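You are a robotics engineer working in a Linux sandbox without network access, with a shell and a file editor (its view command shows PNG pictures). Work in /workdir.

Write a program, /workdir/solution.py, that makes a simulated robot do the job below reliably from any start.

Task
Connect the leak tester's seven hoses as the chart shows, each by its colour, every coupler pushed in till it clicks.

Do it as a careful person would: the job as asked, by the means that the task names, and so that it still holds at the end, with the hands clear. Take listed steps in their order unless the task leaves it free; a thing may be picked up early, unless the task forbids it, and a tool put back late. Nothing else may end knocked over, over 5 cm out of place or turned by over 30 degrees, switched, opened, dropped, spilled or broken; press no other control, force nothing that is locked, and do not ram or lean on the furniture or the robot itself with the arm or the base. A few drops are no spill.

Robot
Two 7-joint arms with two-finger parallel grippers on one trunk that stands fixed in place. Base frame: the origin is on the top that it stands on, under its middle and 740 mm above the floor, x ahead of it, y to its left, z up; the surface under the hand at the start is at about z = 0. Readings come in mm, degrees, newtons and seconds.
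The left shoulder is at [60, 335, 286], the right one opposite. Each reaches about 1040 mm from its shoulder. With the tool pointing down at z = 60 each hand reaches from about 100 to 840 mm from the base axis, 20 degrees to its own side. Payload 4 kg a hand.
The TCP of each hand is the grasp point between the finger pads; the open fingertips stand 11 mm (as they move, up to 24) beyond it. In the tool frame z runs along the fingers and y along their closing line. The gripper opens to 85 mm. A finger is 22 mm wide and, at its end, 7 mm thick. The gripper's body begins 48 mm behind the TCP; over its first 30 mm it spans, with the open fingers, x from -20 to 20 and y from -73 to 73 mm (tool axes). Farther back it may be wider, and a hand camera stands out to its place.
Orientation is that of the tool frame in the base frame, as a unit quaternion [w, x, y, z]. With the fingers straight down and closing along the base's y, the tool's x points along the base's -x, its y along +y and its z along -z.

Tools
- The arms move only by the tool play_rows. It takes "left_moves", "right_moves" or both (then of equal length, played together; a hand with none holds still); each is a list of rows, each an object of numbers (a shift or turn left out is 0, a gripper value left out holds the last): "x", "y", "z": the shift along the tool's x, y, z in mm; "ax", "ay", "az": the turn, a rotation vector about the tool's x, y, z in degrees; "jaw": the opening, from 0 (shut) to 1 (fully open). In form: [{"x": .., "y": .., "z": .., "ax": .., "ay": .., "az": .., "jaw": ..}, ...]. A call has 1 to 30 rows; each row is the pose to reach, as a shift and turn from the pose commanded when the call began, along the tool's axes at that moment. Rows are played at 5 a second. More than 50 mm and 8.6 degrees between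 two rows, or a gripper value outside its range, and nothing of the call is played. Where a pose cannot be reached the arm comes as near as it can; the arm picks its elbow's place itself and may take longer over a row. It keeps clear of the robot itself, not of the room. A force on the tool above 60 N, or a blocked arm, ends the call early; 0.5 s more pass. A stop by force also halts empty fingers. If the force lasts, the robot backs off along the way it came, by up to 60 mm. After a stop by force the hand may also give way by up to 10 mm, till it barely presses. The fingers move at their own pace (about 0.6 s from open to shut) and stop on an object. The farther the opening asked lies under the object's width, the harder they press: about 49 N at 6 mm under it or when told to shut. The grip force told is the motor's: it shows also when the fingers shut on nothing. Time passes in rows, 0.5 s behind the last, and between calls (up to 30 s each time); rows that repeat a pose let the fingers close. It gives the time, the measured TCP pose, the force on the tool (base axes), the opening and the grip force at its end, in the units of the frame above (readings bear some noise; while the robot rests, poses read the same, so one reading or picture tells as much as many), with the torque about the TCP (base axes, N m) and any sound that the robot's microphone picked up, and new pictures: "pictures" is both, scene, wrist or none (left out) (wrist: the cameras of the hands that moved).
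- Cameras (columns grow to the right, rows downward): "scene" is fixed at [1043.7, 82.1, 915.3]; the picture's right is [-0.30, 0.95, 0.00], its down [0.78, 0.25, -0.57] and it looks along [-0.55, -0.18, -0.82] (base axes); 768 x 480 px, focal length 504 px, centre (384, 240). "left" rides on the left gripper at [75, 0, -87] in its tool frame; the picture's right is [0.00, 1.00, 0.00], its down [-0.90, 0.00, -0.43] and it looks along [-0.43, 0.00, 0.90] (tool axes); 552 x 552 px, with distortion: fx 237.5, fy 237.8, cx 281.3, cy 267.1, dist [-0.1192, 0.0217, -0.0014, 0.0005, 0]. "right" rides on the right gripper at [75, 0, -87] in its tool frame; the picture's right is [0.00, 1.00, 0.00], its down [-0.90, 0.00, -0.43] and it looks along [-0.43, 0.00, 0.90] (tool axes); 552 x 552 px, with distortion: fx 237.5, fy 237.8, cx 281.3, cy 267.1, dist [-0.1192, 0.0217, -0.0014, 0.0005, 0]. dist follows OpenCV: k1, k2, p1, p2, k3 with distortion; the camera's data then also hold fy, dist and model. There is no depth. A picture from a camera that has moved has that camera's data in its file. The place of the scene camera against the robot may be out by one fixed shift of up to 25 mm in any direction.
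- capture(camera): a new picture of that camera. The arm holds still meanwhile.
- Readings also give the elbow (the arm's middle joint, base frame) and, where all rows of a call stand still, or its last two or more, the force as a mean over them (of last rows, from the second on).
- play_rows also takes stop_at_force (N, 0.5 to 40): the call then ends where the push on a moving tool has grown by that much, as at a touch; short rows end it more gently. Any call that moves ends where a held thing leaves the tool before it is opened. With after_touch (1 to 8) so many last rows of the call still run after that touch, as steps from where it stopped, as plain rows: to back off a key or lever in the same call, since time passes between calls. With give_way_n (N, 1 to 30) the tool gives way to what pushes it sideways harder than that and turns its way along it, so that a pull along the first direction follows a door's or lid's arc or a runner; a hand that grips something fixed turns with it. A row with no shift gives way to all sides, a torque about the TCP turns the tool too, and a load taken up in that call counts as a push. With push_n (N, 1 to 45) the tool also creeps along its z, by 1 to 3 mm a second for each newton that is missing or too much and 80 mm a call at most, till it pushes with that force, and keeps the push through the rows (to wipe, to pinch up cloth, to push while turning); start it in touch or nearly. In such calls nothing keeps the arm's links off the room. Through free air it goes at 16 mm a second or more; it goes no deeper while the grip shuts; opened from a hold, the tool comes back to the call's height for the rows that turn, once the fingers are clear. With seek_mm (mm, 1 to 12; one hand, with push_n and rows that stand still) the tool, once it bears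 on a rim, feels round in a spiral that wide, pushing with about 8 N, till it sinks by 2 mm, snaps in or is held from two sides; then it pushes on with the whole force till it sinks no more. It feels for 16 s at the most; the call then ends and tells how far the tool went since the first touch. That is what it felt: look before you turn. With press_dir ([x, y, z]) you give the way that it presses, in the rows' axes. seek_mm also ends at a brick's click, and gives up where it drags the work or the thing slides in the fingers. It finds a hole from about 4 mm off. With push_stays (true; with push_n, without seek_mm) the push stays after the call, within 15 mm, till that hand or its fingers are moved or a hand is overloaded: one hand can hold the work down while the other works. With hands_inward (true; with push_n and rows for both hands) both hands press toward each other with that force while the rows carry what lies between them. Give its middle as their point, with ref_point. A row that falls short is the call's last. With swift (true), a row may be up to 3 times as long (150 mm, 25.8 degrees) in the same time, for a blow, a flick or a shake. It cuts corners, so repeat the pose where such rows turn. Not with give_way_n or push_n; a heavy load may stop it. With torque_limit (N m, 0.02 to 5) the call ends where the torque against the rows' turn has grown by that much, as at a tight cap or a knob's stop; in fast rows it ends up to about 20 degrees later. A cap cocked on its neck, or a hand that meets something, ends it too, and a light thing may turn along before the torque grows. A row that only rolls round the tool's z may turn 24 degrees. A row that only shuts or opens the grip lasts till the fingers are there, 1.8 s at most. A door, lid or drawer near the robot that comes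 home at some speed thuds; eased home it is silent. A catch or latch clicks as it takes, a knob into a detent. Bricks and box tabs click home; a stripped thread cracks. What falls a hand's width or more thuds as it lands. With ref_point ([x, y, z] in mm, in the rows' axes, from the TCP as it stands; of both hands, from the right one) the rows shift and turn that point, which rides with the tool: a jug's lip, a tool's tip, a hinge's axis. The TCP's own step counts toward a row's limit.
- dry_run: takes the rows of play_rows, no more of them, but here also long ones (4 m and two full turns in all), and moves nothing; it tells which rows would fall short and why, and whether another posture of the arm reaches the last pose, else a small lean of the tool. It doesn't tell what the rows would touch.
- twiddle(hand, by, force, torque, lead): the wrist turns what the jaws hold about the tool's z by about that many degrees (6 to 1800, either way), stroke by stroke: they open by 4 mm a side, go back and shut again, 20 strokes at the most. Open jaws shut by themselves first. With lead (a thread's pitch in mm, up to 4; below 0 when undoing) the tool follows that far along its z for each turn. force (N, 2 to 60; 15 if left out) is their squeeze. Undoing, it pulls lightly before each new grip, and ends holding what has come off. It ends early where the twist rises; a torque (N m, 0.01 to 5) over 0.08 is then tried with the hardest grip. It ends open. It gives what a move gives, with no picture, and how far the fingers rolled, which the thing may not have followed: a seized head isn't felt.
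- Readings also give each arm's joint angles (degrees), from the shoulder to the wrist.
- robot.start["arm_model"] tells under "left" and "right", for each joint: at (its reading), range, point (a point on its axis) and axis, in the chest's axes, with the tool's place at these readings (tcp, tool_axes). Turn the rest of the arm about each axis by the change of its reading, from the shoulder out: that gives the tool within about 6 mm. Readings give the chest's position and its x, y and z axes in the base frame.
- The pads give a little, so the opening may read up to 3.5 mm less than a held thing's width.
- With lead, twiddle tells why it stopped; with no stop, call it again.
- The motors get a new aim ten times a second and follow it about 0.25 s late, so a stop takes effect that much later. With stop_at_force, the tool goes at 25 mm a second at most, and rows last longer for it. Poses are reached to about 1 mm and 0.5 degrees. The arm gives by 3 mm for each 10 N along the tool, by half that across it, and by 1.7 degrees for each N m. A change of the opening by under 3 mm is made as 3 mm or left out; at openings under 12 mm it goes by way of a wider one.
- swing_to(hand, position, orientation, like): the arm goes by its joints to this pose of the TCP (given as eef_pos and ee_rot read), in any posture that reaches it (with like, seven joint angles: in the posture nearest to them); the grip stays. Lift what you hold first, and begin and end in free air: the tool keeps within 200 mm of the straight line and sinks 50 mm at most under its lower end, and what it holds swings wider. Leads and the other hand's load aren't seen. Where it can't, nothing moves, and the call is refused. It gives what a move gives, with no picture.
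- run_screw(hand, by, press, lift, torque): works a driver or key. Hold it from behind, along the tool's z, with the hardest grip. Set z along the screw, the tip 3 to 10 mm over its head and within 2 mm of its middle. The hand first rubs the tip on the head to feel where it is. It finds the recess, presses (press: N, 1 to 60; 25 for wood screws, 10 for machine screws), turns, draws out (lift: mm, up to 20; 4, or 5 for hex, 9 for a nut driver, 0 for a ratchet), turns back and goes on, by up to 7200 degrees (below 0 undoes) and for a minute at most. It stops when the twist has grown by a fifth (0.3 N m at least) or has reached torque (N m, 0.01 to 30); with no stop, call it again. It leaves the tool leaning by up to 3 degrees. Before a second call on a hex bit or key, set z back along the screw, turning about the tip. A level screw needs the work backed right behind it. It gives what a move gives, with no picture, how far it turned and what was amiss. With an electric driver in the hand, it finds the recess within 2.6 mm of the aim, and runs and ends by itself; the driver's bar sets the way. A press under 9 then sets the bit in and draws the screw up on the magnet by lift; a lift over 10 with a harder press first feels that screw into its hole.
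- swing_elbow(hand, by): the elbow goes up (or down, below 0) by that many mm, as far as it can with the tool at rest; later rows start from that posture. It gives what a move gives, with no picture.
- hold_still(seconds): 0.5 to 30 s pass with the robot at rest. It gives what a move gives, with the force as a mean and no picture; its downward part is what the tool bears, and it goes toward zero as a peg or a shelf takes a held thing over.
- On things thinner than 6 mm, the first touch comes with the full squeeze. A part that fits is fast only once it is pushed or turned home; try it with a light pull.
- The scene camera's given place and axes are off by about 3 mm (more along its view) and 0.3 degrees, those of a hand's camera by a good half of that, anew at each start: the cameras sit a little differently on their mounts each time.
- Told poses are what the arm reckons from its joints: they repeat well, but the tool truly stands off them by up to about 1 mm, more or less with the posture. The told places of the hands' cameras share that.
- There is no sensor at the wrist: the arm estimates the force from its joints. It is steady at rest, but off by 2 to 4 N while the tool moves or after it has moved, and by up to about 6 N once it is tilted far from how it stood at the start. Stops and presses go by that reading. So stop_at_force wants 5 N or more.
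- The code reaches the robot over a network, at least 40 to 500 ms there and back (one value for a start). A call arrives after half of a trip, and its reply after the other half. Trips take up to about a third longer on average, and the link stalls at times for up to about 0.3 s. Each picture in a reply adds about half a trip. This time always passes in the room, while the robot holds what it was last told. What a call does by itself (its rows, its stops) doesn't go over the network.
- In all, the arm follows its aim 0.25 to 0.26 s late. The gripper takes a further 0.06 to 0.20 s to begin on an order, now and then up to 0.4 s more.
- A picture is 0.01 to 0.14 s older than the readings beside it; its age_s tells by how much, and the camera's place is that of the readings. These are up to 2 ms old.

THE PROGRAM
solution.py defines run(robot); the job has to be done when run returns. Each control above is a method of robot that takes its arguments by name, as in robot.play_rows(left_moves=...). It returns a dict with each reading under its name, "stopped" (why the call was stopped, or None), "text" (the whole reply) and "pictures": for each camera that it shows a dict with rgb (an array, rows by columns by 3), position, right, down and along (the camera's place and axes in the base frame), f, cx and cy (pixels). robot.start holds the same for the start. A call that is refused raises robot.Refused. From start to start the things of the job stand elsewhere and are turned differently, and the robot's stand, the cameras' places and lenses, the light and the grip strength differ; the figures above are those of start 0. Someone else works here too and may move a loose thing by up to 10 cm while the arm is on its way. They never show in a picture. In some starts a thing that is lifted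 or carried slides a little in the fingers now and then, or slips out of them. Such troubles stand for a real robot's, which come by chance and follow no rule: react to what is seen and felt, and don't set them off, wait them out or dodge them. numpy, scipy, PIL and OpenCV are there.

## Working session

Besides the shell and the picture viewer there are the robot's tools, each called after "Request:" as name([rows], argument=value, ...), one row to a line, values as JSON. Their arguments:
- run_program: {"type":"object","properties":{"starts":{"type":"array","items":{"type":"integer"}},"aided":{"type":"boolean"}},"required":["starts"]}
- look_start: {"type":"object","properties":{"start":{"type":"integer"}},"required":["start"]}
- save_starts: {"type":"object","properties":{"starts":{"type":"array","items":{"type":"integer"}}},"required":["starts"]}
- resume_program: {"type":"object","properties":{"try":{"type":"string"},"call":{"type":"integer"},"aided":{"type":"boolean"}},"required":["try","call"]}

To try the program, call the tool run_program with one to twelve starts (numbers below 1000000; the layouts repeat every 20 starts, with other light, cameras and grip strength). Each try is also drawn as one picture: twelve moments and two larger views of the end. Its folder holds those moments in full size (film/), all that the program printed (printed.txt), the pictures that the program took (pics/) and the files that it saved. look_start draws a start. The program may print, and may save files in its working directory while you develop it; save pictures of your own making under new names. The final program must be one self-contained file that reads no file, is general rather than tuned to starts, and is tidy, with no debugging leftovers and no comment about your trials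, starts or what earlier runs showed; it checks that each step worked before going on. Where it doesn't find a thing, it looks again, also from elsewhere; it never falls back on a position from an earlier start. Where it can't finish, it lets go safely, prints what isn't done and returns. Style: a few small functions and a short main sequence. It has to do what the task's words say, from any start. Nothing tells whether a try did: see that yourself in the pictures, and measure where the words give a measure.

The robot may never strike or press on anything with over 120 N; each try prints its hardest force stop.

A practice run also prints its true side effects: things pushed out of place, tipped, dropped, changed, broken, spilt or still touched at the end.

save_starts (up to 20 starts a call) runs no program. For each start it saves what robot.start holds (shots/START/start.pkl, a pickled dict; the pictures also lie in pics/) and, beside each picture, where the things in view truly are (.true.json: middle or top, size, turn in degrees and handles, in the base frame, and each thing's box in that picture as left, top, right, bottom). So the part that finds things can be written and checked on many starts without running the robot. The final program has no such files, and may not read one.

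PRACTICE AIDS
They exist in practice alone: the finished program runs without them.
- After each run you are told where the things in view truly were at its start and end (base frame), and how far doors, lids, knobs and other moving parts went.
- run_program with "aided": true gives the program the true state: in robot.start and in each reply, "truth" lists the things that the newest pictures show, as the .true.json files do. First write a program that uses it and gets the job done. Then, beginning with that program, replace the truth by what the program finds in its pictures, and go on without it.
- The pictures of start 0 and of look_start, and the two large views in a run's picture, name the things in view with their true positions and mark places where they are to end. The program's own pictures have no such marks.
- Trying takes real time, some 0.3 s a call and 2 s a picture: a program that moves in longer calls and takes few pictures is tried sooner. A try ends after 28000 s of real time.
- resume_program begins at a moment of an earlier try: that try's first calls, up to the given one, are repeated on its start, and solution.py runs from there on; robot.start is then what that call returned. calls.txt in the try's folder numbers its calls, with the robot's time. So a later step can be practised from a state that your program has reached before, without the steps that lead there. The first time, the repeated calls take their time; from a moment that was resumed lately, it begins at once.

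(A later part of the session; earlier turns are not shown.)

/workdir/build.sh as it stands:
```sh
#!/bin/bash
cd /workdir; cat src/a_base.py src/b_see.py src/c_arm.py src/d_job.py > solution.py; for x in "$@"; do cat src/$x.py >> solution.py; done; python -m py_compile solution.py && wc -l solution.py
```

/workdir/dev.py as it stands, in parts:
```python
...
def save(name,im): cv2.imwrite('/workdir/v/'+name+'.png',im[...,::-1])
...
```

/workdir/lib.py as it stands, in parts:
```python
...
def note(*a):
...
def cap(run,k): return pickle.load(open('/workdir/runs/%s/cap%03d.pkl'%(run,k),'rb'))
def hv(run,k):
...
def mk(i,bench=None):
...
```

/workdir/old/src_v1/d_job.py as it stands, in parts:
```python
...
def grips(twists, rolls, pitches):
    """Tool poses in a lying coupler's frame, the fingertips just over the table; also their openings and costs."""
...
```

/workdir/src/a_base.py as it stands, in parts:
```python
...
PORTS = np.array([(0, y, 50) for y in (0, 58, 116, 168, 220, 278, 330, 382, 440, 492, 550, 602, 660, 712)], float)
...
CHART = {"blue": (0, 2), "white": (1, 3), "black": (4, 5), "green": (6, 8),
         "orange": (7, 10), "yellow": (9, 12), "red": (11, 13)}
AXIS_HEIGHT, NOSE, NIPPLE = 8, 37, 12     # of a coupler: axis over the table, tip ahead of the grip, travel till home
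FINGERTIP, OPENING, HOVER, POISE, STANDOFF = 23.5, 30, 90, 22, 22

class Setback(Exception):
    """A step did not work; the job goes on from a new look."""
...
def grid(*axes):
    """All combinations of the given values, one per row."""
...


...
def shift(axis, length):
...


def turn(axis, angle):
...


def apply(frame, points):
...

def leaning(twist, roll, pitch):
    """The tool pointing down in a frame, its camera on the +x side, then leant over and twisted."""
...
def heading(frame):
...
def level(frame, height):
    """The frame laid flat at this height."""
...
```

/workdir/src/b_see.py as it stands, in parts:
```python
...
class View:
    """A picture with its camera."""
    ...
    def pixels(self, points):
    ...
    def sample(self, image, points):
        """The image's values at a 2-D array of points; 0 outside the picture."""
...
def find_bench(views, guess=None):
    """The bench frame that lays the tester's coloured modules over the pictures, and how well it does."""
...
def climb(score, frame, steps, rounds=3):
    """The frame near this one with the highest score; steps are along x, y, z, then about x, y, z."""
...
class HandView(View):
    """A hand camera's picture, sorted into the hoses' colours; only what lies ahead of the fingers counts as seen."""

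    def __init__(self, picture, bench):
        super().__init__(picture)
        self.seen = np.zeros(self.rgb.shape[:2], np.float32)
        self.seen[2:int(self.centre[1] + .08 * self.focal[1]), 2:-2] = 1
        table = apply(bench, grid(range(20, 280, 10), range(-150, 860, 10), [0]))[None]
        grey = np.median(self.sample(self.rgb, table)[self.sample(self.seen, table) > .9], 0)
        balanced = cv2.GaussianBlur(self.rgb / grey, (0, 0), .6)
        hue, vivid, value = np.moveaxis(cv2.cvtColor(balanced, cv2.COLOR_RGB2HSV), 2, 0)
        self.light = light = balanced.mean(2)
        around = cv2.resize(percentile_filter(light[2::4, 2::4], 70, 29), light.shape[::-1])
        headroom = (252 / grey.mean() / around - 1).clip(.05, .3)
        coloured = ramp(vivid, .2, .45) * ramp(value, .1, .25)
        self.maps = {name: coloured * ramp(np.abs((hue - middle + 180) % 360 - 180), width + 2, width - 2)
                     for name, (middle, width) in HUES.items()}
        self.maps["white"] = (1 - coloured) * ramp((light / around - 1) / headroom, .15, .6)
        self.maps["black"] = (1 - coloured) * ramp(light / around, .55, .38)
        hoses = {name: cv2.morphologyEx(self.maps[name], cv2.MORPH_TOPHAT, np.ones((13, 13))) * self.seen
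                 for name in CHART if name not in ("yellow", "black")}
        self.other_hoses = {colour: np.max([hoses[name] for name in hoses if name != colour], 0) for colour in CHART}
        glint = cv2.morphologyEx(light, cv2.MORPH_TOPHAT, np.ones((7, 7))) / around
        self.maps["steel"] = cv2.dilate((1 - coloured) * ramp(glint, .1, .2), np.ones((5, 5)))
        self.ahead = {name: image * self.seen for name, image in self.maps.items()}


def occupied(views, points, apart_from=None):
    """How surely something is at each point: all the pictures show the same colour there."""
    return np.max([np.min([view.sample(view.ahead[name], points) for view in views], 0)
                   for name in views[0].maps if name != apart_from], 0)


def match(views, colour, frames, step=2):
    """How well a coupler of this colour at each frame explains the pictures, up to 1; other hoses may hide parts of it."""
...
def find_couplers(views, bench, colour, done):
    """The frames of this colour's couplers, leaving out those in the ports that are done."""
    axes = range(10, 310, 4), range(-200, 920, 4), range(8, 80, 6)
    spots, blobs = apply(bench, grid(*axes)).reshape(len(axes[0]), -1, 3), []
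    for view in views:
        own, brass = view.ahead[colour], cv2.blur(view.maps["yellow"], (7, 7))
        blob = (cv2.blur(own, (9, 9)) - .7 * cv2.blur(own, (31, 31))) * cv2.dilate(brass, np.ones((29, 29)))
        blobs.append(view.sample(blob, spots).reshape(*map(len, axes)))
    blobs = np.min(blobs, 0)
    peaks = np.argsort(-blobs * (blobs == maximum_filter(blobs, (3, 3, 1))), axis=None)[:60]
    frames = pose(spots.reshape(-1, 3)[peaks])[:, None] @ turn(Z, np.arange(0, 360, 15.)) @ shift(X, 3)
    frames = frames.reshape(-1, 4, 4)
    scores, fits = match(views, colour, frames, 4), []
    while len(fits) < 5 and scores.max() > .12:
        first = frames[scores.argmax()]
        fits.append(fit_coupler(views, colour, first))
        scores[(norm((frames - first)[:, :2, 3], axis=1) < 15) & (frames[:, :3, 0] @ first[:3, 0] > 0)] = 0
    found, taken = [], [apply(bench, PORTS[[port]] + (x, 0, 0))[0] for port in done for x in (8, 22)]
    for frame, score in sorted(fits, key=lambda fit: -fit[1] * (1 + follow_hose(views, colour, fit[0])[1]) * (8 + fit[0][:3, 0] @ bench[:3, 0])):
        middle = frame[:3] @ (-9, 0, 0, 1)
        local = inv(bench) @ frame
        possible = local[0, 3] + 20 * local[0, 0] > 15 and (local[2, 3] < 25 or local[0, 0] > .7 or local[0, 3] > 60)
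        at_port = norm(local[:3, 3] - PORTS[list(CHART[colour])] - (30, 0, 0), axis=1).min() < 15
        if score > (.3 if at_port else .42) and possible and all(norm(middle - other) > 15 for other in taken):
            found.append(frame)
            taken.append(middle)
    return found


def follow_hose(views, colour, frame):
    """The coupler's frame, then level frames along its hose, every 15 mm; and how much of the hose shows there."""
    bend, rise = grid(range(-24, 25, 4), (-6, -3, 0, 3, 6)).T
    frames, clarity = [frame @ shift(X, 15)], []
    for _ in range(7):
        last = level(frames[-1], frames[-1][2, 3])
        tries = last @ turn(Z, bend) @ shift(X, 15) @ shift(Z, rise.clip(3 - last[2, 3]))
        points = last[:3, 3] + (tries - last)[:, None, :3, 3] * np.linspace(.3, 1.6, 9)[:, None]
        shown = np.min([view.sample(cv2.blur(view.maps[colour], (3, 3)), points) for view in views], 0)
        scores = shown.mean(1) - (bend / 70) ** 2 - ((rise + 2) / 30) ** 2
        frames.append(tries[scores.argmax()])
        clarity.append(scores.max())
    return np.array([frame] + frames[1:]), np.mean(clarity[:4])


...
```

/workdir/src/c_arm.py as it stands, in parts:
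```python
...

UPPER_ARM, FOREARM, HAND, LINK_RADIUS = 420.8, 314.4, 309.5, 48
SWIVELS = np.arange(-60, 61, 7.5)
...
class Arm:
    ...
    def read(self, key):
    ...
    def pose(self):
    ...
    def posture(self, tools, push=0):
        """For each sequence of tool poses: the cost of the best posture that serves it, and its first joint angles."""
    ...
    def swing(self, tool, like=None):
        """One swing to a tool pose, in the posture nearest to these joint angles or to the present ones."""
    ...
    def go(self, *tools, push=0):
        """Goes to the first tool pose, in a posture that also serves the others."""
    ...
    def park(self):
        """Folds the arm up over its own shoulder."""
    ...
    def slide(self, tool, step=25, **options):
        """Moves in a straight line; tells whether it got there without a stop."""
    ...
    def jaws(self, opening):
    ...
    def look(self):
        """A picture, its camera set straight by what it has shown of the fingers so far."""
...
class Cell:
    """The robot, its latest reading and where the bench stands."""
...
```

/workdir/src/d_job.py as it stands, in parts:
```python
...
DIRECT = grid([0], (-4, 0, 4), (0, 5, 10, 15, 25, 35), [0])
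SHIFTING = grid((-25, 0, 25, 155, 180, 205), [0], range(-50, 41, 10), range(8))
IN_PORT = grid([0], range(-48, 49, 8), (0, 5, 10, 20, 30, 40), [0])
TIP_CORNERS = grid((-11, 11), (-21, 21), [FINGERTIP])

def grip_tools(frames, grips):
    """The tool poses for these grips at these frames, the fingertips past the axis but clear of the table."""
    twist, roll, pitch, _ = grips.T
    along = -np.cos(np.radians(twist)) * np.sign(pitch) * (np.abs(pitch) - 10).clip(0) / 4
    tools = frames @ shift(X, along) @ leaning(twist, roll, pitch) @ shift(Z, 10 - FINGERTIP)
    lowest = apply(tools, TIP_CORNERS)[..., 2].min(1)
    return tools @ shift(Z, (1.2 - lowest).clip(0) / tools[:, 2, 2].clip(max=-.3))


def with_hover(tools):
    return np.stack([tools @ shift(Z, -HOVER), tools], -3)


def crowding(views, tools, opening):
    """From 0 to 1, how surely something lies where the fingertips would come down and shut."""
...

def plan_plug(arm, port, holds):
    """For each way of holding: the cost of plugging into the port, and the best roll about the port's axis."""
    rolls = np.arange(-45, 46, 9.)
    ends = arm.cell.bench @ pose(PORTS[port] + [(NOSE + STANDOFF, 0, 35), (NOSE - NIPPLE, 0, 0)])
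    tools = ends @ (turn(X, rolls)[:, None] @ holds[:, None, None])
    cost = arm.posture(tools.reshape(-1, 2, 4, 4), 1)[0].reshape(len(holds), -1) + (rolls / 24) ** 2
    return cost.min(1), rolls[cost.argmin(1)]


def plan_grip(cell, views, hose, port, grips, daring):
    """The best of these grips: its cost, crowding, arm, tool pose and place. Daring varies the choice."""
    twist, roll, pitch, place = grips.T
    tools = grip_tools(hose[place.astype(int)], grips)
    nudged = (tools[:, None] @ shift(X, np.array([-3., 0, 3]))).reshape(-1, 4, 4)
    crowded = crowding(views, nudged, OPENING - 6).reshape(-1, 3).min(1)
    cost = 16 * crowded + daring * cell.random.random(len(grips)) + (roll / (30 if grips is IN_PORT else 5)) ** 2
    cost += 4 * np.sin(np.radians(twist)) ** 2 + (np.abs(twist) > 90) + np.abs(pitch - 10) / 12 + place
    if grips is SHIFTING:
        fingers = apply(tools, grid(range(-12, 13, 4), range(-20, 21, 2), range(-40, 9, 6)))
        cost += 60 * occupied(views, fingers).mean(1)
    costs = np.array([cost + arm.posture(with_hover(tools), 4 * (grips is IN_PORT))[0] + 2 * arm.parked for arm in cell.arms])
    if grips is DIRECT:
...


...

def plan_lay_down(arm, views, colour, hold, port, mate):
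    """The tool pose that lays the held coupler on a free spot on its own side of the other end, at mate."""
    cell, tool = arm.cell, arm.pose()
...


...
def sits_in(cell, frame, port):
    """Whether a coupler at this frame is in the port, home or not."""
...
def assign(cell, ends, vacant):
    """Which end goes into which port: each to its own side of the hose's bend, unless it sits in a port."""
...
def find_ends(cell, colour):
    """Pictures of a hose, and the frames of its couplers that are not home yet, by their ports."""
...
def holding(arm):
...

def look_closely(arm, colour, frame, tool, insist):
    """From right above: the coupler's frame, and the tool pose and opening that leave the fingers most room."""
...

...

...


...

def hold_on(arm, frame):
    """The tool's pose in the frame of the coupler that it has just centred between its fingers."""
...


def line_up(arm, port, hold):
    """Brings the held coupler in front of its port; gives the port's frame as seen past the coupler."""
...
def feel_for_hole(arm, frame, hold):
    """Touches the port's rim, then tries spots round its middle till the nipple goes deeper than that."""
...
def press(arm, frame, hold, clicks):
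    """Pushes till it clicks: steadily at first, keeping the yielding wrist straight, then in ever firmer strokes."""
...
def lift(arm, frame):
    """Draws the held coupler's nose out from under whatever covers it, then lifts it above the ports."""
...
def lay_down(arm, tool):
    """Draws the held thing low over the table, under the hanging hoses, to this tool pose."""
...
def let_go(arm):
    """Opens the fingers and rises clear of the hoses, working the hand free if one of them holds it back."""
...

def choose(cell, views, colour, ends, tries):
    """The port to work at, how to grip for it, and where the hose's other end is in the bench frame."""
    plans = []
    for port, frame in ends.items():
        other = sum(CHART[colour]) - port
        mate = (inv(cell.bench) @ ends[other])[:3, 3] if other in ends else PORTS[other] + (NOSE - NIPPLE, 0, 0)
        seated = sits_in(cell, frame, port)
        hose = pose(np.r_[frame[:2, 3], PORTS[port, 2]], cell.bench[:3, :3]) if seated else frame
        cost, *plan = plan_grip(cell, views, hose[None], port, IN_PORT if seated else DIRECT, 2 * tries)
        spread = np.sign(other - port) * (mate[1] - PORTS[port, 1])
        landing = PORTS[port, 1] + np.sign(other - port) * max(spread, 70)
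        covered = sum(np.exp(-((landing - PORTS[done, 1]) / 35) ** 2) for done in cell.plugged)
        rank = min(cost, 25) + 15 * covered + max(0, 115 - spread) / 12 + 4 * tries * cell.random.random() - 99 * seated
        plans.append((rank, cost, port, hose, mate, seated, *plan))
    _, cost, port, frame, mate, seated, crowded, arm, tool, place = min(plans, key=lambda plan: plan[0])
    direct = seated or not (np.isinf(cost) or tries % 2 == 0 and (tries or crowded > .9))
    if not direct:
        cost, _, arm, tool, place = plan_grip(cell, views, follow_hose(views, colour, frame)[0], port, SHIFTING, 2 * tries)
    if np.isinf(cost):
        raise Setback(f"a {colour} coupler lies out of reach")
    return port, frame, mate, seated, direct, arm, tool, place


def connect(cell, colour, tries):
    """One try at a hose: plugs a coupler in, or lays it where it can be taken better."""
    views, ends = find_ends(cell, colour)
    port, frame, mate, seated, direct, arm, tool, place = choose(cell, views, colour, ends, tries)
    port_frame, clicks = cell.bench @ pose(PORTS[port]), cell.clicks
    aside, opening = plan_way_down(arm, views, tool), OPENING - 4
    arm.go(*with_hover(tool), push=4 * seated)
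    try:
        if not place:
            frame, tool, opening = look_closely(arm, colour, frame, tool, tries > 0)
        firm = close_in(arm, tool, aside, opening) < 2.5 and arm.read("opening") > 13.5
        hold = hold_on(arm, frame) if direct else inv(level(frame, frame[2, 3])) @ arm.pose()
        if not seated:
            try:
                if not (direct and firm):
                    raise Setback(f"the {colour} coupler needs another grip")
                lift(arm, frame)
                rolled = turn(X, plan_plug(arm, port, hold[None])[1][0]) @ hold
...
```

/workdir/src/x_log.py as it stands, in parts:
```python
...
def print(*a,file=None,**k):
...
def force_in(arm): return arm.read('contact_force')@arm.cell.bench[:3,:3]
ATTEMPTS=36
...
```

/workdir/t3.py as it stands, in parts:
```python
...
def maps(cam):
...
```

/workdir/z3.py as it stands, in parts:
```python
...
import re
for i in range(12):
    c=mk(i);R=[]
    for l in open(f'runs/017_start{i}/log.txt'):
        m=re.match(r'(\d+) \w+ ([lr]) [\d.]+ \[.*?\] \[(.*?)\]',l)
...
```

View /workdir/v/a.png

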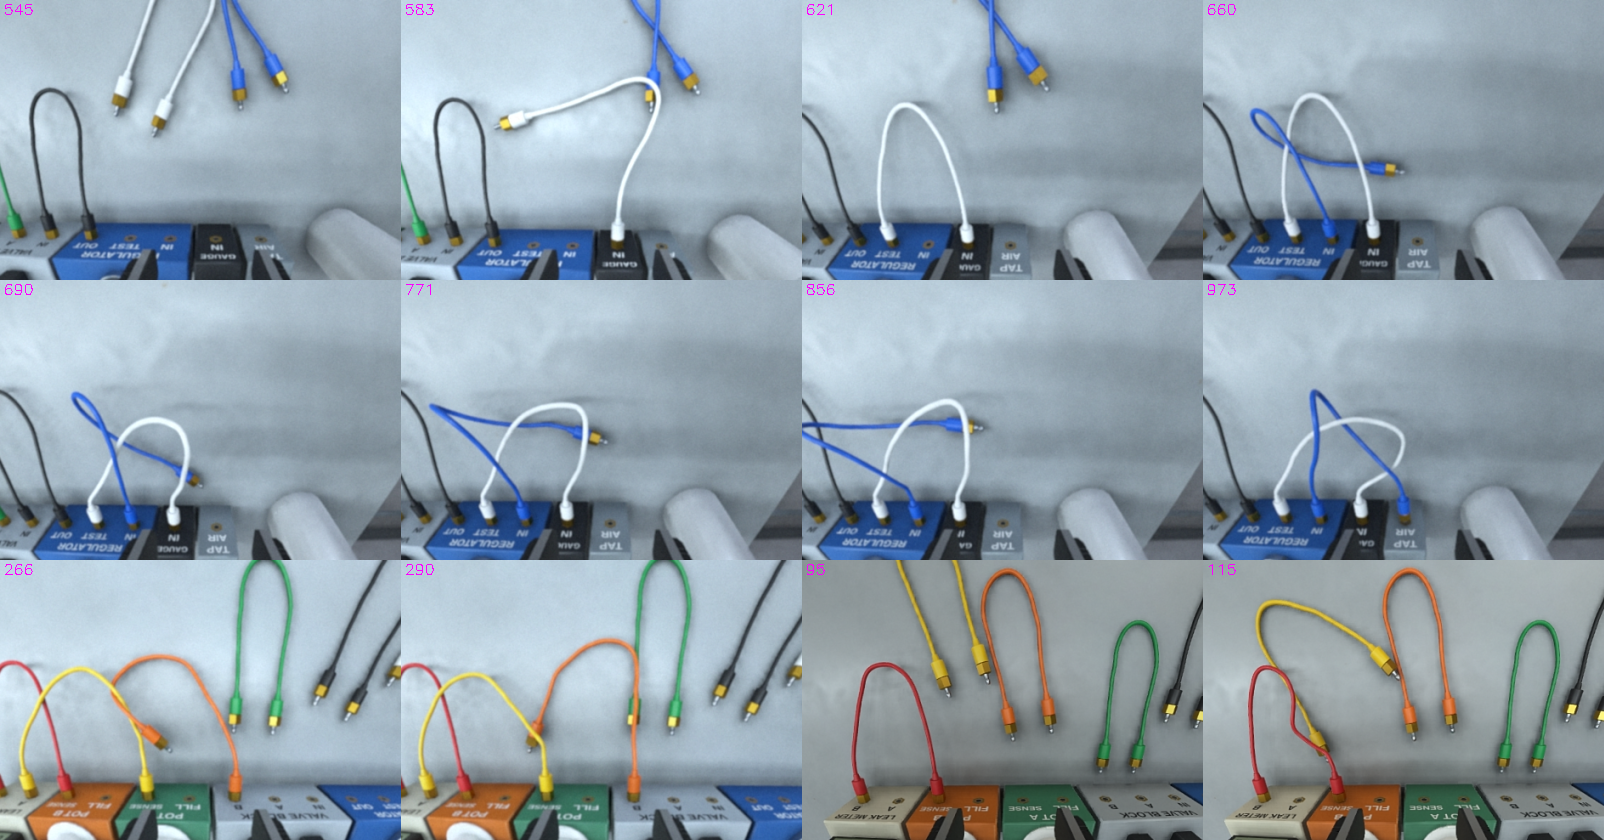

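```bash
cd /workdir && cp -r src old/src_v4 && cat src/x_exp.py | head -30; sed -e 's/range(12)/range(12,20)/; s/017_start/018_start/' z3.py | sed '/^for i in (0,3,11)/,$d' > z5.py && python z5.py; sed -n '276,286p;674,680p' runs/018_start13/calls.txt | cut -c1-150; ls -la --time-style=full-iso runs/018_start1*/film.png runs/018_start1*/cap00*.pkl | awk '{print $7,$9}' | cut -c1-8,19- | sort | awk 'NR%1==0' | tr '\n' ' '
```

```text
OFFS=[(0,0),(3,0),(0,3.5),(-3,-2),(0,0),(0,-4)]
def state(arm,frame,hold):
    e=inv(frame)@arm.pose()@inv(hold)
    return 'depth %.1f'%(NOSE-e[0,3]),e[1:3,3],Rotation.from_matrix(e[:3,:3]).as_rotvec(degrees=True),'F',force_in(arm),'T',(arm.read('wrist_torque')@arm.cell.bench[:3,:3]*10).round(1),[l for l in arm.cell.reading['text'].split('\n') if not l.startswith(('left_','right_','time','chest','right j','left j'))]
def plug(arm, frame, hold):
    clicks=arm.cell.clicks
    y,z=OFFS.pop(0)
    arm.swing(frame @ pose((NOSE + 6, y, z)) @ hold)
    note('start',y,z,*state(arm,frame,hold))
    t=arm.cell.reading['time']
    arm.play([{}]*2,push_n=10,seek_mm=5,press_dir=(-hold[0,:3]).tolist())
    note('seek',round(arm.cell.reading['time']-t,1),*state(arm,frame,hold))
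    line=pose((arm.pose()@inv(hold))[:3,3],frame[:3,:3])
    arm.swing(line@hold)
    note('sync',*state(arm,frame,hold))
    for k in range(12):
        force=arm.read('contact_force')@frame[:3,0]
        at=(inv(line)@arm.pose()@inv(hold))[0,3]
        goal=line@shift(X,at-np.clip((52-force)/4,0,5))@hold
        ok=arm.slide(arm.aim@inv(arm.pose())@goal)
        note('press',k,'cmd',(inv(line)@arm.aim@inv(hold))[:3,3],*state(arm,frame,hold))
        if arm.cell.clicks>clicks or not ok: break
    at=(inv(line)@arm.pose()@inv(hold))[0,3]
    arm.slide(line@shift(X,at+1)@hold)
    note('relax',*state(arm,frame,hold), sorted(k for k in arm.cell.reading if not k.startswith(('left','right'))) if len(OFFS)==5 else '')
    if arm.cell.clicks==clicks:
        arm.slide(frame @ pose((NOSE + 6, 0, 0)) @ hold,5)
        note('out',*state(arm,frame,hold))
        raise Setback('no click')
def run(robot):
12 left [(18, -5, array([67.,  8.]))] leant [-6, -6]
12 right [(125, 32, array([46., 39.]))] leant []
13 left [(17, 4, array([65.,  8.]))] leant []
13 right [(286, 40, array([46., 32.]))] leant []
14 left [(166, 28, array([50., 24.]))] leant []
14 right [(16, 5, array([66., -8.]))] leant []
15 left [(72, 3, array([66., -4.]))] leant []
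15 right [(251, 26, array([49., 42.]))] leant []
16 left [(46, 3, array([65.,  3.]))] leant []
16 right [(152, 31, array([48., 42.]))] leant []
17 left [(15, 14, array([64., -8.]))] leant []
17 right [(170, 32, array([47., 36.]))] leant []
18 left [(72, -4, array([67.,  0.]))] leant []
19 left [(73, -4, array([67.,  0.]))] leant []
19 right [(140, 32, array([46., 41.]))] leant []
276 568.6 s play_rows
277 570.8 s play_rows
278 572.5 s play_rows
279 573.9 s play_rows
280 577.5 s play_rows
281 578.9 s play_rows
282 583.9 s play_rows
283 587.0 s swing_to
284 587.3 s capture
285 589.5 s swing_to
286 589.8 s capture
674 1353.5 s play_rows
675 1354.9 s play_rows
676 1359.1 s play_rows
677 1362.7 s swing_to
678 1362.9 s capture
679 1366.0 s swing_to
680 1366.3 s capture
00:00:00 runs/018_start12/film.png 00:00:00 runs/018_start13/film.png 00:00:00 runs/018_start14/film.png 00:00:00 runs/018_start15/film.png 00:00:00 runs/018_start16/film.png 00:00:00 runs/018_start17/film.png 00:00:00 runs/018_start18/film.png 00:00:00 runs/018_start19/film.png 13:35:05 runs/018_start13/cap004.pkl 13:35:07 runs/018_start17/cap004.pkl 13:35:08 runs/018_start19/cap004.pkl 13:35:10 runs/018_start16/cap005.pkl 13:35:11 runs/018_start13/cap006.pkl 13:35:13 runs/018_start17/cap006.pkl 13:35:14 runs/018_start19/cap006.pkl 13:35:17 runs/018_start16/cap007.pkl 13:35:18 runs/018_start13/cap008.pkl 13:35:19 runs/018_start17/cap008.pkl 13:35:20 runs/018_start19/cap008.pkl 13:35:23 runs/018_start16/cap009.pkl 13:35:29 runs/018_start15/cap003.pkl 13:35:31 runs/018_start14/cap005.pkl 13:35:33 runs/018_start18/cap004.pkl 13:35:34 runs/018_start15/cap005.pkl 13:35:37 runs/018_start14/cap007.pkl 13:35:38 runs/018_start18/cap006.pkl 13:35:39 runs/018_start12/cap005.pkl 13:35:40 runs/018_start15/cap007.pkl 13:35:42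 runs/018_start14/cap009.pkl 13:35:44 runs/018_start12/cap007.pkl 13:35:44 runs/018_start18/cap008.pkl 13:35:50 runs/018_start12/cap009.pkl 
```

```bash
cd /workdir && python - <<'E'
def sub(path, pairs):
    s=open(path).read()
    for old,new in pairs:
        assert s.count(old)==1,(path,old,s.count(old))
        s=s.replace(old,new)
    open(path,'w').write(s)
def cut(path,a,b,new):
    s=open(path).read();i=s.index(a);j=s.index(b,i) if b else len(s)
    open(path,'w').write(s[:i]+new+s[j:])
sub('src/c_arm.py',[("309.5, 48","309.5, 54")])
sub('src/a_base.py',[("FINGERTIP, OPENING, HOVER, POISE, STANDOFF = 23.5, 30, 90, 22, 22","FINGERTIP, OPENING, HOVER, STANDOFF = 23.5, 30, 90, 22")])
sub('src/b_see.py',[
("only what lies ahead of the fingers counts as seen","only what lies ahead of or between the fingers counts as seen"),
("""        self.seen = np.zeros(self.rgb.shape[:2], np.float32)
        self.seen[2:int(self.centre[1] + .08 * self.focal[1]), 2:-2] = 1
""","""        right, down = ((np.indices(self.rgb.shape[1::-1]).T - self.centre) / self.focal).transpose(2, 0, 1)
        self.seen = np.float32(down < np.where(np.abs(right) < .1, .42, .08))
"""),
("def occupied(views, points, apart_from=None):","def occupied(views, points, *apart_from):"),
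("if name != apart_from], 0)","if name not in apart_from], 0)"),
("* (8 + fit[0][:3, 0]","* (4 + fit[0][:3, 0]"),
])
p='src/d_job.py'
cut(p,"def grip_tools(","def with_hover",'''def above_table(tools):
    """These tool poses, drawn back as far as the fingertips need to clear the table."""
    lowest = apply(tools, TIP_CORNERS)[..., 2].min(1)
    return tools @ shift(Z, (1.2 - lowest).clip(0) / tools[:, 2, 2].clip(max=-.3))


def grip_tools(frames, grips):
    """The tool poses for these grips at these frames, with the fingertips past the axis."""
    twist, roll, pitch, _ = grips.T
    along = -np.cos(np.radians(twist)) * np.sign(pitch) * (np.abs(pitch) - 10).clip(0) / 4
    return above_table(frames @ shift(X, along) @ leaning(twist, roll, pitch) @ shift(Z, 10 - FINGERTIP))


''')
cut(p,"def plan_plug(","def plan_plug(",'''def hindrance(views, colour, tools):
    """The cost of what the open fingers would land on, and of the other hoses that they would take between them."""
    nudged = (tools[:, None] @ shift(X, np.array([-3., 0, 3]))).reshape(-1, 4, 4)
    above = apply(tools, grid(range(-12, 13, 4), range(-20, 21, 2), range(-44, 1, 4)))
    between = apply(tools, grid(range(-12, 13, 4), range(-10, 11, 2), (12, 16, 20)))
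    return (10 * crowding(views, nudged, OPENING - 6).reshape(-1, 3).min(1) + 150 * occupied(views, above).mean(1)
            + 40 * occupied(views, between, colour, "yellow", "steel").mean(1))


''')
cut(p,"def plan_grip(","def plan_lay_down",'''def plan_grip(cell, views, colour, hose, port, grips, daring):
    """The best of these grips: its cost, arm, tool pose and place. Daring varies the choice."""
    twist, roll, pitch, place = grips.T
    tools = grip_tools(hose[place.astype(int)], grips)
    cost = hindrance(views, colour, tools) + daring * cell.random.random(len(grips)) + (roll / (30 if grips is IN_PORT else 5)) ** 2
    cost += 4 * np.sin(np.radians(twist)) ** 2 + (np.abs(twist) > 90) + np.abs(pitch - 10) / 12 + place
    costs = np.array([cost + arm.posture(with_hover(tools), 4 * (grips is IN_PORT))[0] + 2 * arm.parked for arm in cell.arms])
    if grips is DIRECT:
        costs += [plan_plug(arm, port, inv(hose[0]) @ tools)[0] for arm in cell.arms]
    arm, best = np.unravel_index(costs.argmin(), costs.shape)
    note("plan", port, len(grips), cell.arms[arm].name[0], costs.min(1), grips[best].astype(int), "crowd %.1f" % hindrance(views, colour, tools[[best]])[0])
    return costs.min(), cell.arms[arm], tools[best], place[best]


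def plan_way_in(arm, views, colour, frame, tool, daring):
    """Tool poses from a spot where the open fingers come down freely, along the coupler or its hose, to the grip."""
    hose = np.r_[frame @ shift(X, np.array([-32., -16])), follow_hose(views, colour, frame)[0]]
    tools, steps = above_table(hose @ inv(frame) @ tool), np.abs(np.arange(len(hose)) - 2)
    cost = hindrance(views, colour, tools) + 2 * (steps > 0) + steps / 2 + daring * arm.cell.random.random(len(hose))
    entry = (cost + arm.posture(with_hover(tools))[0] / 2).argmin()
    note("way in", entry - 2, hindrance(views, colour, tools))
    return tools[np.linspace(entry, 2, steps[entry] + 1).astype(int)]


''')
cut(p,"def look_closely(","def hold_on",'''def look_closely(arm, colour, frame, slack):
    """The coupler's frame within about this slack of where it was thought to be, how clearly it shows, and the picture."""
    view = arm.look()

    def score(tries):
        return match([view], colour, tries) - (norm((tries - frame)[:, :3, 3], axis=1) / (2.5 * slack)) ** 2

    x, y, yaw = grid(range(-slack, slack + 1, 2), range(-10, 11, 2), (-15, 0, 15)).T
    tries = frame @ shift(X, x) @ shift(Y, y) @ turn(Z, yaw)
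    found, clarity = climb(score, tries[score(tries).argmax()], (1, 1, 0, 0, 0, 4))
    note("hover", (inv(frame) @ found)[:2, 3], round(heading(inv(frame) @ found)), round(clarity, 2))
    return found, clarity, view


def come_down(arm, tool, opening):
    """Sinks with the fingers open round whatever lies at this tool pose."""
    arm.jaws(opening)
    arm.swing(tool @ shift(Z, -62))
    arm.slide(tool, 5, stop_at_force=12)
    if (inv(arm.pose()) @ tool)[2, 3] > 6.5:
        raise Setback("something is in the fingers' way")


def come_round(arm, colour, frame, way, insist):
    """Brings the open fingers round the coupler by this way; gives the coupler's frame and the tool pose aimed at."""
    hold = inv(frame) @ way[-1]
    found, clarity, view = look_closely(arm, colour, frame, 10)
    if clarity < .2 and not insist:
        raise Setback(f"the {colour} coupler is no longer where it was")
    way = above_table(found @ inv(frame) @ way)
    along, across, narrower = grid((-3, 0, 3), (-2, 0, 2), (0, 4, 8)).T
    entries = way[0] @ shift(X, along) @ shift(Y, across)
    cost = 4 * crowding([view], entries, OPENING - narrower) + (along / 6) ** 2 + (np.abs(across) + narrower / 2) ** 2 / 25
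    come_down(arm, entries[cost.argmin()], OPENING - narrower[cost.argmin()])
    if len(way) == 1:
        return found, entries[cost.argmin()]
    all(arm.slide(tool, 6, stop_at_force=15) for tool in way[1:])
    note("slid", (inv(way[-1]) @ arm.pose())[:3, 3], force_in(arm))
    again, clarity, _ = look_closely(arm, colour, arm.pose() @ inv(hold), 24)
    found = again if clarity > .2 else found
    arm.slide(above_table(found @ hold[None])[0], 6, stop_at_force=15)
    return found, above_table(found @ hold[None])[0]


def shut(arm, tool):
    """Shuts the fingers; tells whether they hold a coupler's sleeve firmly, as they would at this tool pose."""
    short = (inv(arm.pose()) @ tool)[:3, 3]
    arm.jaws(0)
    note("shut", short, arm.read("opening"))
    if not holding(arm) or arm.read("opening") > 18:
        raise Setback("the fingers have not shut on one coupler or hose")
    return short[2] < 2.5 and abs(short[0]) < 7 and arm.read("opening") > 13.5


''')
cut(p,"def choose(",None,'''def choose(cell, views, colour, ends, tries):
    """The port to work at, how to grip for it, and where the hose's other end is in the bench frame."""
    plans, daring = [], min(2 * tries, 10)
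    for port, frame in ends.items():
        other = sum(CHART[colour]) - port
        mate = (inv(cell.bench) @ ends[other])[:3, 3] if other in ends else PORTS[other] + (NOSE - NIPPLE, 0, 0)
        seated = sits_in(cell, frame, port)
        hose = pose(np.r_[frame[:2, 3], PORTS[port, 2]], cell.bench[:3, :3]) if seated else frame
        cost, *plan = plan_grip(cell, views, colour, hose[None], port, IN_PORT if seated else DIRECT, daring)
        spread = np.sign(other - port) * (mate[1] - PORTS[port, 1])
        landing = PORTS[port, 1] + np.sign(other - port) * max(spread, 70)
        covered = sum(np.exp(-((landing - PORTS[done, 1]) / 35) ** 2) for done in cell.plugged)
        rank = min(cost, 25) + 15 * covered + max(0, 115 - spread) / 12 + 2 * daring * cell.random.random() - 99 * seated
        plans.append((rank, cost, port, hose, mate, seated, *plan))
    _, cost, port, frame, mate, seated, arm, tool, place = min(plans, key=lambda plan: plan[0])
    direct = seated or np.isfinite(cost) and tries % 3 < 2
    if not direct:
        cost, arm, tool, place = plan_grip(cell, views, colour, follow_hose(views, colour, frame)[0], port, SHIFTING, daring)
    if np.isinf(cost):
        raise Setback(f"a {colour} coupler lies out of reach")
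    way = plan_way_in(arm, views, colour, frame, tool, daring / 2) if direct and not seated else tool[None]
    return port, frame, mate, seated, direct, arm, way, place


def connect(cell, colour, tries):
    """One try at a hose: plugs a coupler in, or lays it where it can be taken better."""
    views, ends = find_ends(cell, colour)
    port, frame, mate, seated, direct, arm, way, place = choose(cell, views, colour, ends, tries)
    port_frame, clicks, tool = cell.bench @ pose(PORTS[port]), cell.clicks, way[-1]
    arm.go(*with_hover(tool), *way[:-1], push=4 * seated)
    try:
        if place:
            come_down(arm, tool, OPENING - 4)
        else:
            frame, tool = come_round(arm, colour, frame, way, tries > 0)
        firm = shut(arm, tool)
        hold = hold_on(arm, frame) if direct else inv(level(frame, frame[2, 3])) @ arm.pose()
        if not seated:
            try:
                if not (direct and firm):
                    raise Setback(f"the {colour} coupler needs another grip")
                lift(arm, frame)
                rolled = turn(X, plan_plug(arm, port, hold[None])[1][0]) @ hold
                port_frame = line_up(arm, port, rolled)
                feel_for_hole(arm, port_frame, rolled)
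                hold = rolled
            except Setback:
                if holding(arm):
                    lay_down(arm, plan_lay_down(arm, views, colour, hold, port, mate))
                raise
        if not press(arm, port_frame, hold, clicks):
            raise Setback(f"the {colour} coupler has not clicked yet")
        cell.plugged.add(port)
        note("PLUGGED", port)
    finally:
        let_go(arm)


def connect_all(cell):
    """Works along the tester toward the arm that stands beside it, and comes back to a hose that keeps failing."""
    beside = max(apply(inv(cell.bench), np.array([arm.shoulder for arm in cell.arms])), key=lambda shoulder: shoulder[0])
    tries = dict.fromkeys(sorted(CHART, key=CHART.get, reverse=bool(beside[1] < PORTS[:, 1].mean())), 0)
    for attempt in range(ATTEMPTS):
        unfinished = [colour for colour in tries if not cell.plugged.issuperset(CHART[colour])]
        if not unfinished:
            break
        colour = min(unfinished, key=lambda colour: tries[colour] // 8)
        note("==", colour, tries[colour], cell.reading["time"])
        try:
            connect(cell, colour, tries[colour])
            tries[colour] = 0
        except Setback as setback:
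            note("!!", setback)
            tries[colour] += 1
    return attempt


def run(robot):
    cell = Cell(robot)
    views = {name: View(picture) for name, picture in robot.start["pictures"].items()}
    cell.bench = find_bench(views.values())[0]
    cell.bench = find_bench([views["left"], views["right"]], cell.bench)[0]
    attempt = connect_all(cell)
    for arm in cell.arms:
        try:
            arm.park()
        except Setback as setback:
            print(setback)
    print("not connected:", sorted(set(range(14)) - cell.plugged), "tries", attempt, "pops", cell.pops)
''')
E
cat > r4.py <<'E'
from lib import *
note_found=lambda *a:None
ims=[]
for run,a,colour,pl in (('018_start13',183,'orange',{13,11,9,12}),('018_start13',223,'orange',{13,11,9,12,10}),('018_start13',244,'orange',{13,11,9,12,10}),('018_start13',264,'orange',{13,11,9,12,10}),('018_start13',284,'orange',{13,11,9,12,10}),('018_start13',678,'orange',set(range(14))-{7}),('018_start13',811,'orange',set(range(14))-{7}),('018_start17',660,'blue',set(range(1,14))),('018_start17',290,'orange',{13,11,9,12,7}),('018_start18',386,'black',set(range(5,14))),('018_start15',95,'yellow',{11,13}),('018_start15',115,'yellow',{11,13})):
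    c=mk(int(run.split('start')[1]));c.bench=cap(run,a)['bench'];c.plugged=pl
    views=[hv(run,a+k) for k in (0,2,4)];vac=[p for p in CHART[colour] if p not in pl]
    t=time.time();ends=assign(c,find_couplers(views,c.bench,colour,pl)[:len(vac)],vac)
    print(run,a,colour,{p:((inv(c.bench)@f)[:3,3].round(),round(heading(inv(c.bench)@f))) for p,f in ends.items()})
    port,frame,mate,seated,direct,arm,way,place=choose(c,views,colour,ends,0)
    im=views[0].rgb.astype(np.uint8).copy()
    for f in ends.values():
        for p in views[0].pixels(follow_hose(views,colour,f)[0][None,:,:3,3])[0]: cv2.circle(im,tuple(p.round().astype(int)),1,(255,0,255),-1)
    for tool,col in ((way[-1],(255,255,255)),(way[0],(0,255,255))): cv2.polylines(im,[views[0].pixels(apply(tool,np.array([(-11,-20,23),(11,-20,23),(11,20,23),(-11,20,23.)]))[None]).round().astype(np.int32)],1,col,1)
    ims.append(im[20:300,100:480])
save('a',np.vstack([np.hstack(ims[k:k+4]) for k in (0,4,8)]))
E
python r4.py 2>&1 | cut -c1-170
```

```text
018_start13 183 orange {10: (array([170., 477.,   8.]), -23), 7: (array([149., 433.,   8.]), -25)}
plan 10 18 r [22.1  6.7] [ 0  4 35  0] crowd 1.4
plan 7 18 r [19.8  6. ] [ 0  4 35  0] crowd 1.1
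way in 0 [7.5 7.9 1.4 0.  0.1 0.1 0.  0.  0.  0. ]
018_start13 223 orange {7: (array([100., 427.,   8.]), 46)}
plan 7 18 r [25.2 16.8] [ 0  4 10  0] crowd 14.1
way in 1 [12.9 15.4 14.1  5.2  5.   5.1 11.8 12.5 10.4 10.6]
018_start13 244 orange {7: (array([ 61., 458.,   8.]), 24)}
plan 7 18 l [inf inf] [ 0 -4  0  0] crowd 20.2
plan 7 480 r [9.2 8.1] [ 0  0 10  3] crowd 4.9
018_start13 264 orange {7: (array([108., 406.,   8.]), 50)}
plan 7 18 r [28.3 20.1] [ 0 -4 15  0] crowd 16.6
way in 2 [11.4 21.2 16.6  5.9  4.   4.1  4.4  3.6  2.3  0.9]
018_start13 284 orange {7: (array([ 95., 447.,   8.]), 38)}
plan 7 18 r [30.2 20.8] [ 0  4 25  0] crowd 16.4
way in -2 [ 2.8 15.3 16.4  4.9  4.2  3.1  2.7  2.   0.3  0.8]
018_start13 678 orange {7: (array([ 59., 446.,   8.]), -23)}
plan 7 18 r [22.1 12.3] [ 0  4 35  0] crowd 6.3
way in 1 [25.7 10.7  6.3  4.2  5.5  5.1  7.2  6.5  4.   7.2]
018_start13 811 orange {7: (array([ 80., 435.,   8.]), -4)}
plan 7 18 r [27.3 17.6] [ 0 -4 25  0] crowd 13.5
way in 3 [ 7.7 14.6 13.5 11.   3.9  0.2  0.9  0.7  0.3  0.4]
018_start17 660 blue {0: (array([88., 52.,  8.]), 81)}
plan 0 18 r [ inf 32.3] [ 0  4 35  0] crowd 22.0
way in 7 [ 8.6 26.1 22.   4.2  9.1 11.4 18.2 22.1  9.5  8.5]
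018_start17 290 orange {10: (array([ 88., 506.,   8.]), -25)}
plan 10 18 r [29.  14.4] [ 0  4 35  0] crowd 8.9
way in 1 [12.3 16.7  8.9  0.1  0.1  0.   0.   0.   0.   0.1]
018_start18 386 black {4: (array([ 87., 205.,   8.]), 32)}
plan 4 18 r [28.8 15.9] [ 0  4 35  0] crowd 11.3
way in 1 [26.7 20.3 11.3  0.1  0.2  0.6  0.   0.   0.   0. ]
018_start15 95 yellow {12: (array([164., 591.,   8.]), 16), 9: (array([179., 542.,   8.]), 17)}
plan 12 18 l [inf inf] [ 0 -4  0  0] crowd 5.3
plan 9 18 r [ inf 18.3] [0 4 5 0] crowd 13.9
plan 12 480 r [3.8 3.7] [ 25   0 -10   1] crowd 0.0
018_start15 115 yellow {9: (array([175., 544.,   8.]), 43)}
plan 9 18 r [ inf 20.4] [0 4 0 0] crowd 12.8
way in -2 [ 8.2 18.7 12.8  0.   0.   0.   0.   0.   0.   0. ]
```

View /workdir/v/a.png

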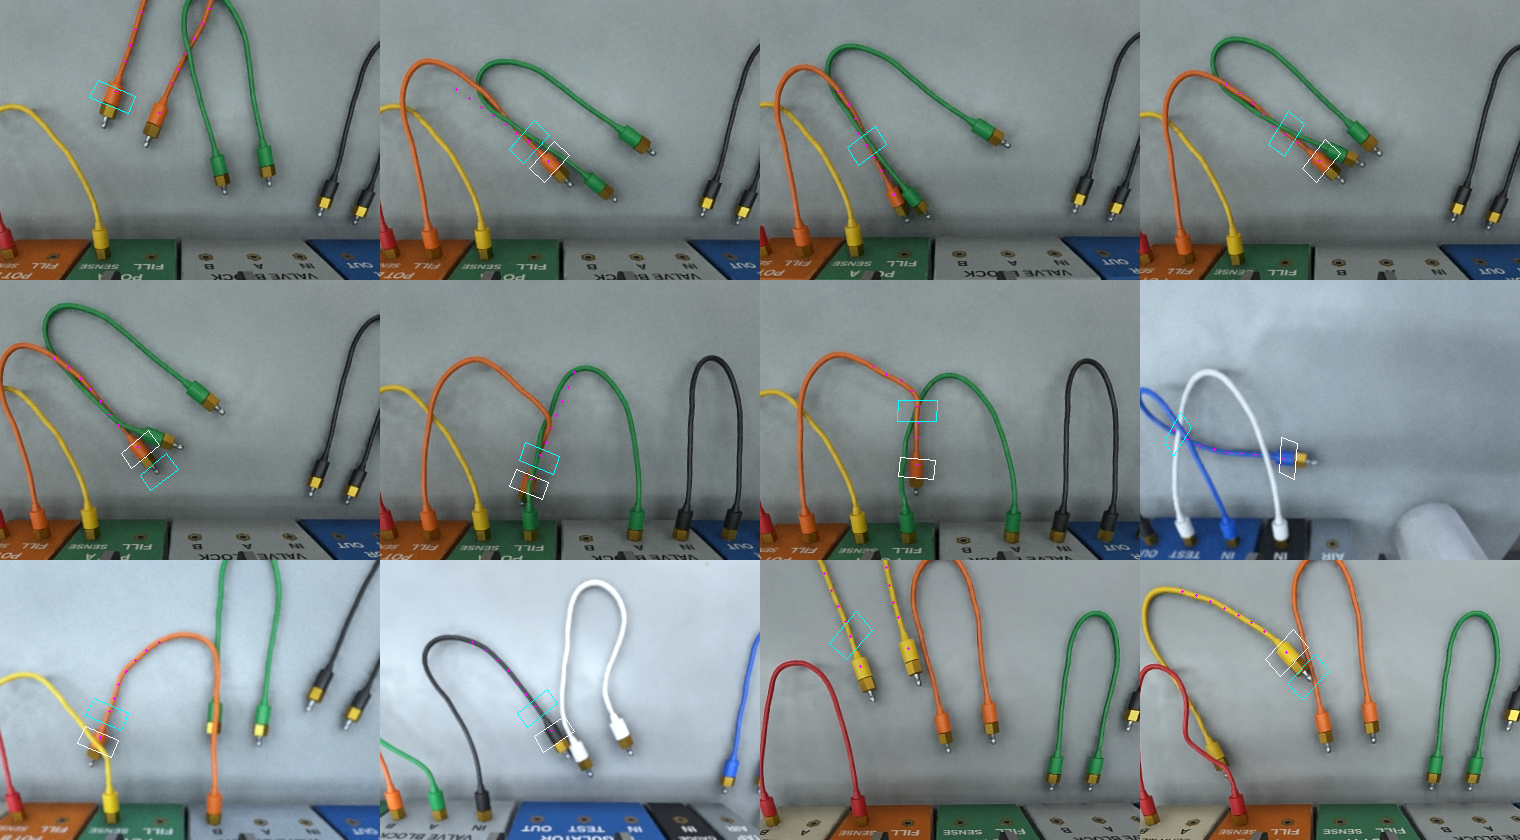

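```bash
cd /workdir && cat > ed.py <<'E'
def sub(path, *pairs):
    s=open(path).read()
    for old,new in pairs:
        assert s.count(old)==1,(path,old,s.count(old))
        s=s.replace(old,new)
    open(path,'w').write(s)
def cut(path,a,b,new):
    s=open(path).read();i=s.index(a);j=s.index(b,i) if b else len(s)
    open(path,'w').write(s[:i]+new+s[j:])
A,B,C,D=('src/a_base.py','src/b_see.py','src/c_arm.py','src/d_job.py')
E
python - <<'E'
from ed import *
sub(D,('''    above = apply(tools, grid(range(-12, 13, 4), range(-20, 21, 2), range(-44, 1, 4)))
    between = apply(tools, grid(range(-12, 13, 4), range(-10, 11, 2), (12, 16, 20)))
    return (10 * crowding(views, nudged, OPENING - 6).reshape(-1, 3).min(1) + 150 * occupied(views, above).mean(1)
            + 40 * occupied(views, between, colour, "yellow", "steel").mean(1))
''','''    above = apply(tools, grid(range(-12, 13, 4), (-20, -17, -14, 14, 17, 20), range(-44, 1, 4)))
    between = apply(tools, grid(range(-12, 13, 4), range(-10, 11, 2), range(-44, 21, 4)))
    return (10 * crowding(views, nudged, OPENING - 6).reshape(-1, 3).min(1) + 100 * occupied(views, above).mean(1)
            + 150 * occupied(views, between, colour, "yellow", "steel").mean(1))
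'''),
('''    tools, steps = above_table(hose @ inv(frame) @ tool), np.abs(np.arange(len(hose)) - 2)
    cost = hindrance(views, colour, tools) + 2 * (steps > 0) + steps / 2 + daring * arm.cell.random.random(len(hose))
    entry = (cost + arm.posture(with_hover(tools))[0] / 2).argmin()
    note("way in", entry - 2, hindrance(views, colour, tools))
    return tools[np.linspace(entry, 2, steps[entry] + 1).astype(int)]
''','''    tools, steps = above_table(hose @ inv(frame) @ tool), np.arange(len(hose)) - 2
    cost = hindrance(views, colour, tools) + 2 * (steps != 0) + np.abs(steps) / 2 + daring * arm.cell.random.random(len(hose))
    ways = [tools[np.linspace(2 + step, 2, abs(step) + 1).astype(int)] for step in steps]
    cost += [arm.posture(np.r_[with_hover(way[0]), way][None])[0][0] / 2 for way in ways]
    note("way in", cost.argmin() - 2, hindrance(views, colour, tools), cost)
    return ways[cost.argmin()]
'''),
("16 * crowded","16 * crowded") if 0 else ("def with_hover","def with_hover"))
sub(B,('''        shown = np.min([view.sample(cv2.blur(view.maps[colour], (3, 3)), points) for view in views], 0)
        scores = shown.mean(1)''','''        shown = np.array([view.sample(cv2.blur(view.maps[colour], (3, 3)), points) for view in views])
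        hidden = [view.sample(view.other_hoses[colour], points) for view in views]
        scores = np.minimum(shown.max(0), (shown + hidden).min(0)).mean(1)'''))
E
python r4.py 2>&1 | cut -c1-170 | grep -v ^018
```

```text
plan 10 18 r [14.  3.] [ 0  0 10  0] crowd 0.0
plan 7 18 r [12.5  2.2] [ 0  0 10  0] crowd 0.0
way in 0 [0.2 0.1 0.  0.  0.  0.  0.  0.  0.  0. ] [3.5 2.9 0.3 2.8 3.3 3.8 4.3 4.8 5.3 5.8]
plan 7 18 r [20.7 12.4] [ 0  0 10  0] crowd 10.0
way in 1 [10.9 10.2 10.   4.   3.8  4.1  3.9  2.3  8.3  0.7] [14.3 13.1 10.3  6.9  7.2  8.   8.3  7.2  inf  inf]
plan 7 18 l [inf inf] [ 0 -4  0  0] crowd 14.8
plan 7 480 r [8.3 7.1] [ 0  0 10  3] crowd 3.8
plan 7 18 r [25.1 16.2] [ 0  0 15  0] crowd 13.9
way in 2 [ 9.8 18.6 13.9  5.2  3.2  3.5  3.4  2.8  1.7  0.7] [12.9 21.2 14.   7.7  6.3  7.1  7.6  inf  inf  inf]
plan 7 18 r [26.3 18.7] [ 0 -4 15  0] crowd 13.8
way in -2 [ 0.   9.5 13.8  3.9  3.3  2.7  2.5  1.5  0.2  0.4] [ 4.6 13.5 14.6  inf  inf  inf  inf  inf  inf  inf]
plan 7 18 r [18.4 10.3] [ 0  4 10  0] crowd 4.5
way in 0 [45.4 17.6  4.5  6.   4.7  3.9  6.7 11.8  9.4  0.4] [ inf  inf  6.2 10.3  9.4  9.1 12.5 18.1 16.2  7.6]
plan 7 18 r [16.2  8.5] [ 0  0 15  0] crowd 5.7
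way in 3 [6.6 5.2 5.7 9.2 3.  0.3 2.6 0.  0.  0. ] [11.7  8.6  6.  12.1  6.4  4.1  6.9  4.8  inf  inf]
plan 0 18 r [ inf 28.5] [ 0  4 35  0] crowd 18.2
way in 0 [ 5.7 19.5 18.2  2.9  6.1  8.4 17.9 19.7 11.8  6.3] [ inf  inf 21.1  inf  inf  inf  inf  inf  inf  inf]
plan 10 18 r [22.3  9.1] [ 0  4 35  0] crowd 3.6
way in 1 [7.2 8.  3.6 0.  0.  0.  0.  0.  0.  0. ] [ inf 11.7  3.9  2.9  3.4  3.9  4.4  4.9  5.4  6. ]
plan 4 18 r [21.7 13. ] [ 0  4 10  0] crowd 10.5
way in 1 [19.5 11.6 10.5  0.   0.3  0.4  0.   0.   0.   0. ] [22.7 14.3 10.6  2.7  3.5  4.1  4.2  4.7  5.2  5.7]
plan 12 18 l [inf inf] [ 0 -4  0  0] crowd 0.0
plan 9 18 r [ inf 13.7] [0 4 5 0] crowd 9.3
plan 12 480 r [2.6 2.3] [180   0  10   0] crowd 0.0
plan 9 18 r [ inf 14.3] [0 4 0 0] crowd 6.7
way in 0 [ 4.8 10.   6.7  0.   0.   0.   0.   0.   0.   0. ] [ 7.9 12.6  6.8  inf  inf  inf  inf  inf  inf  inf]
```

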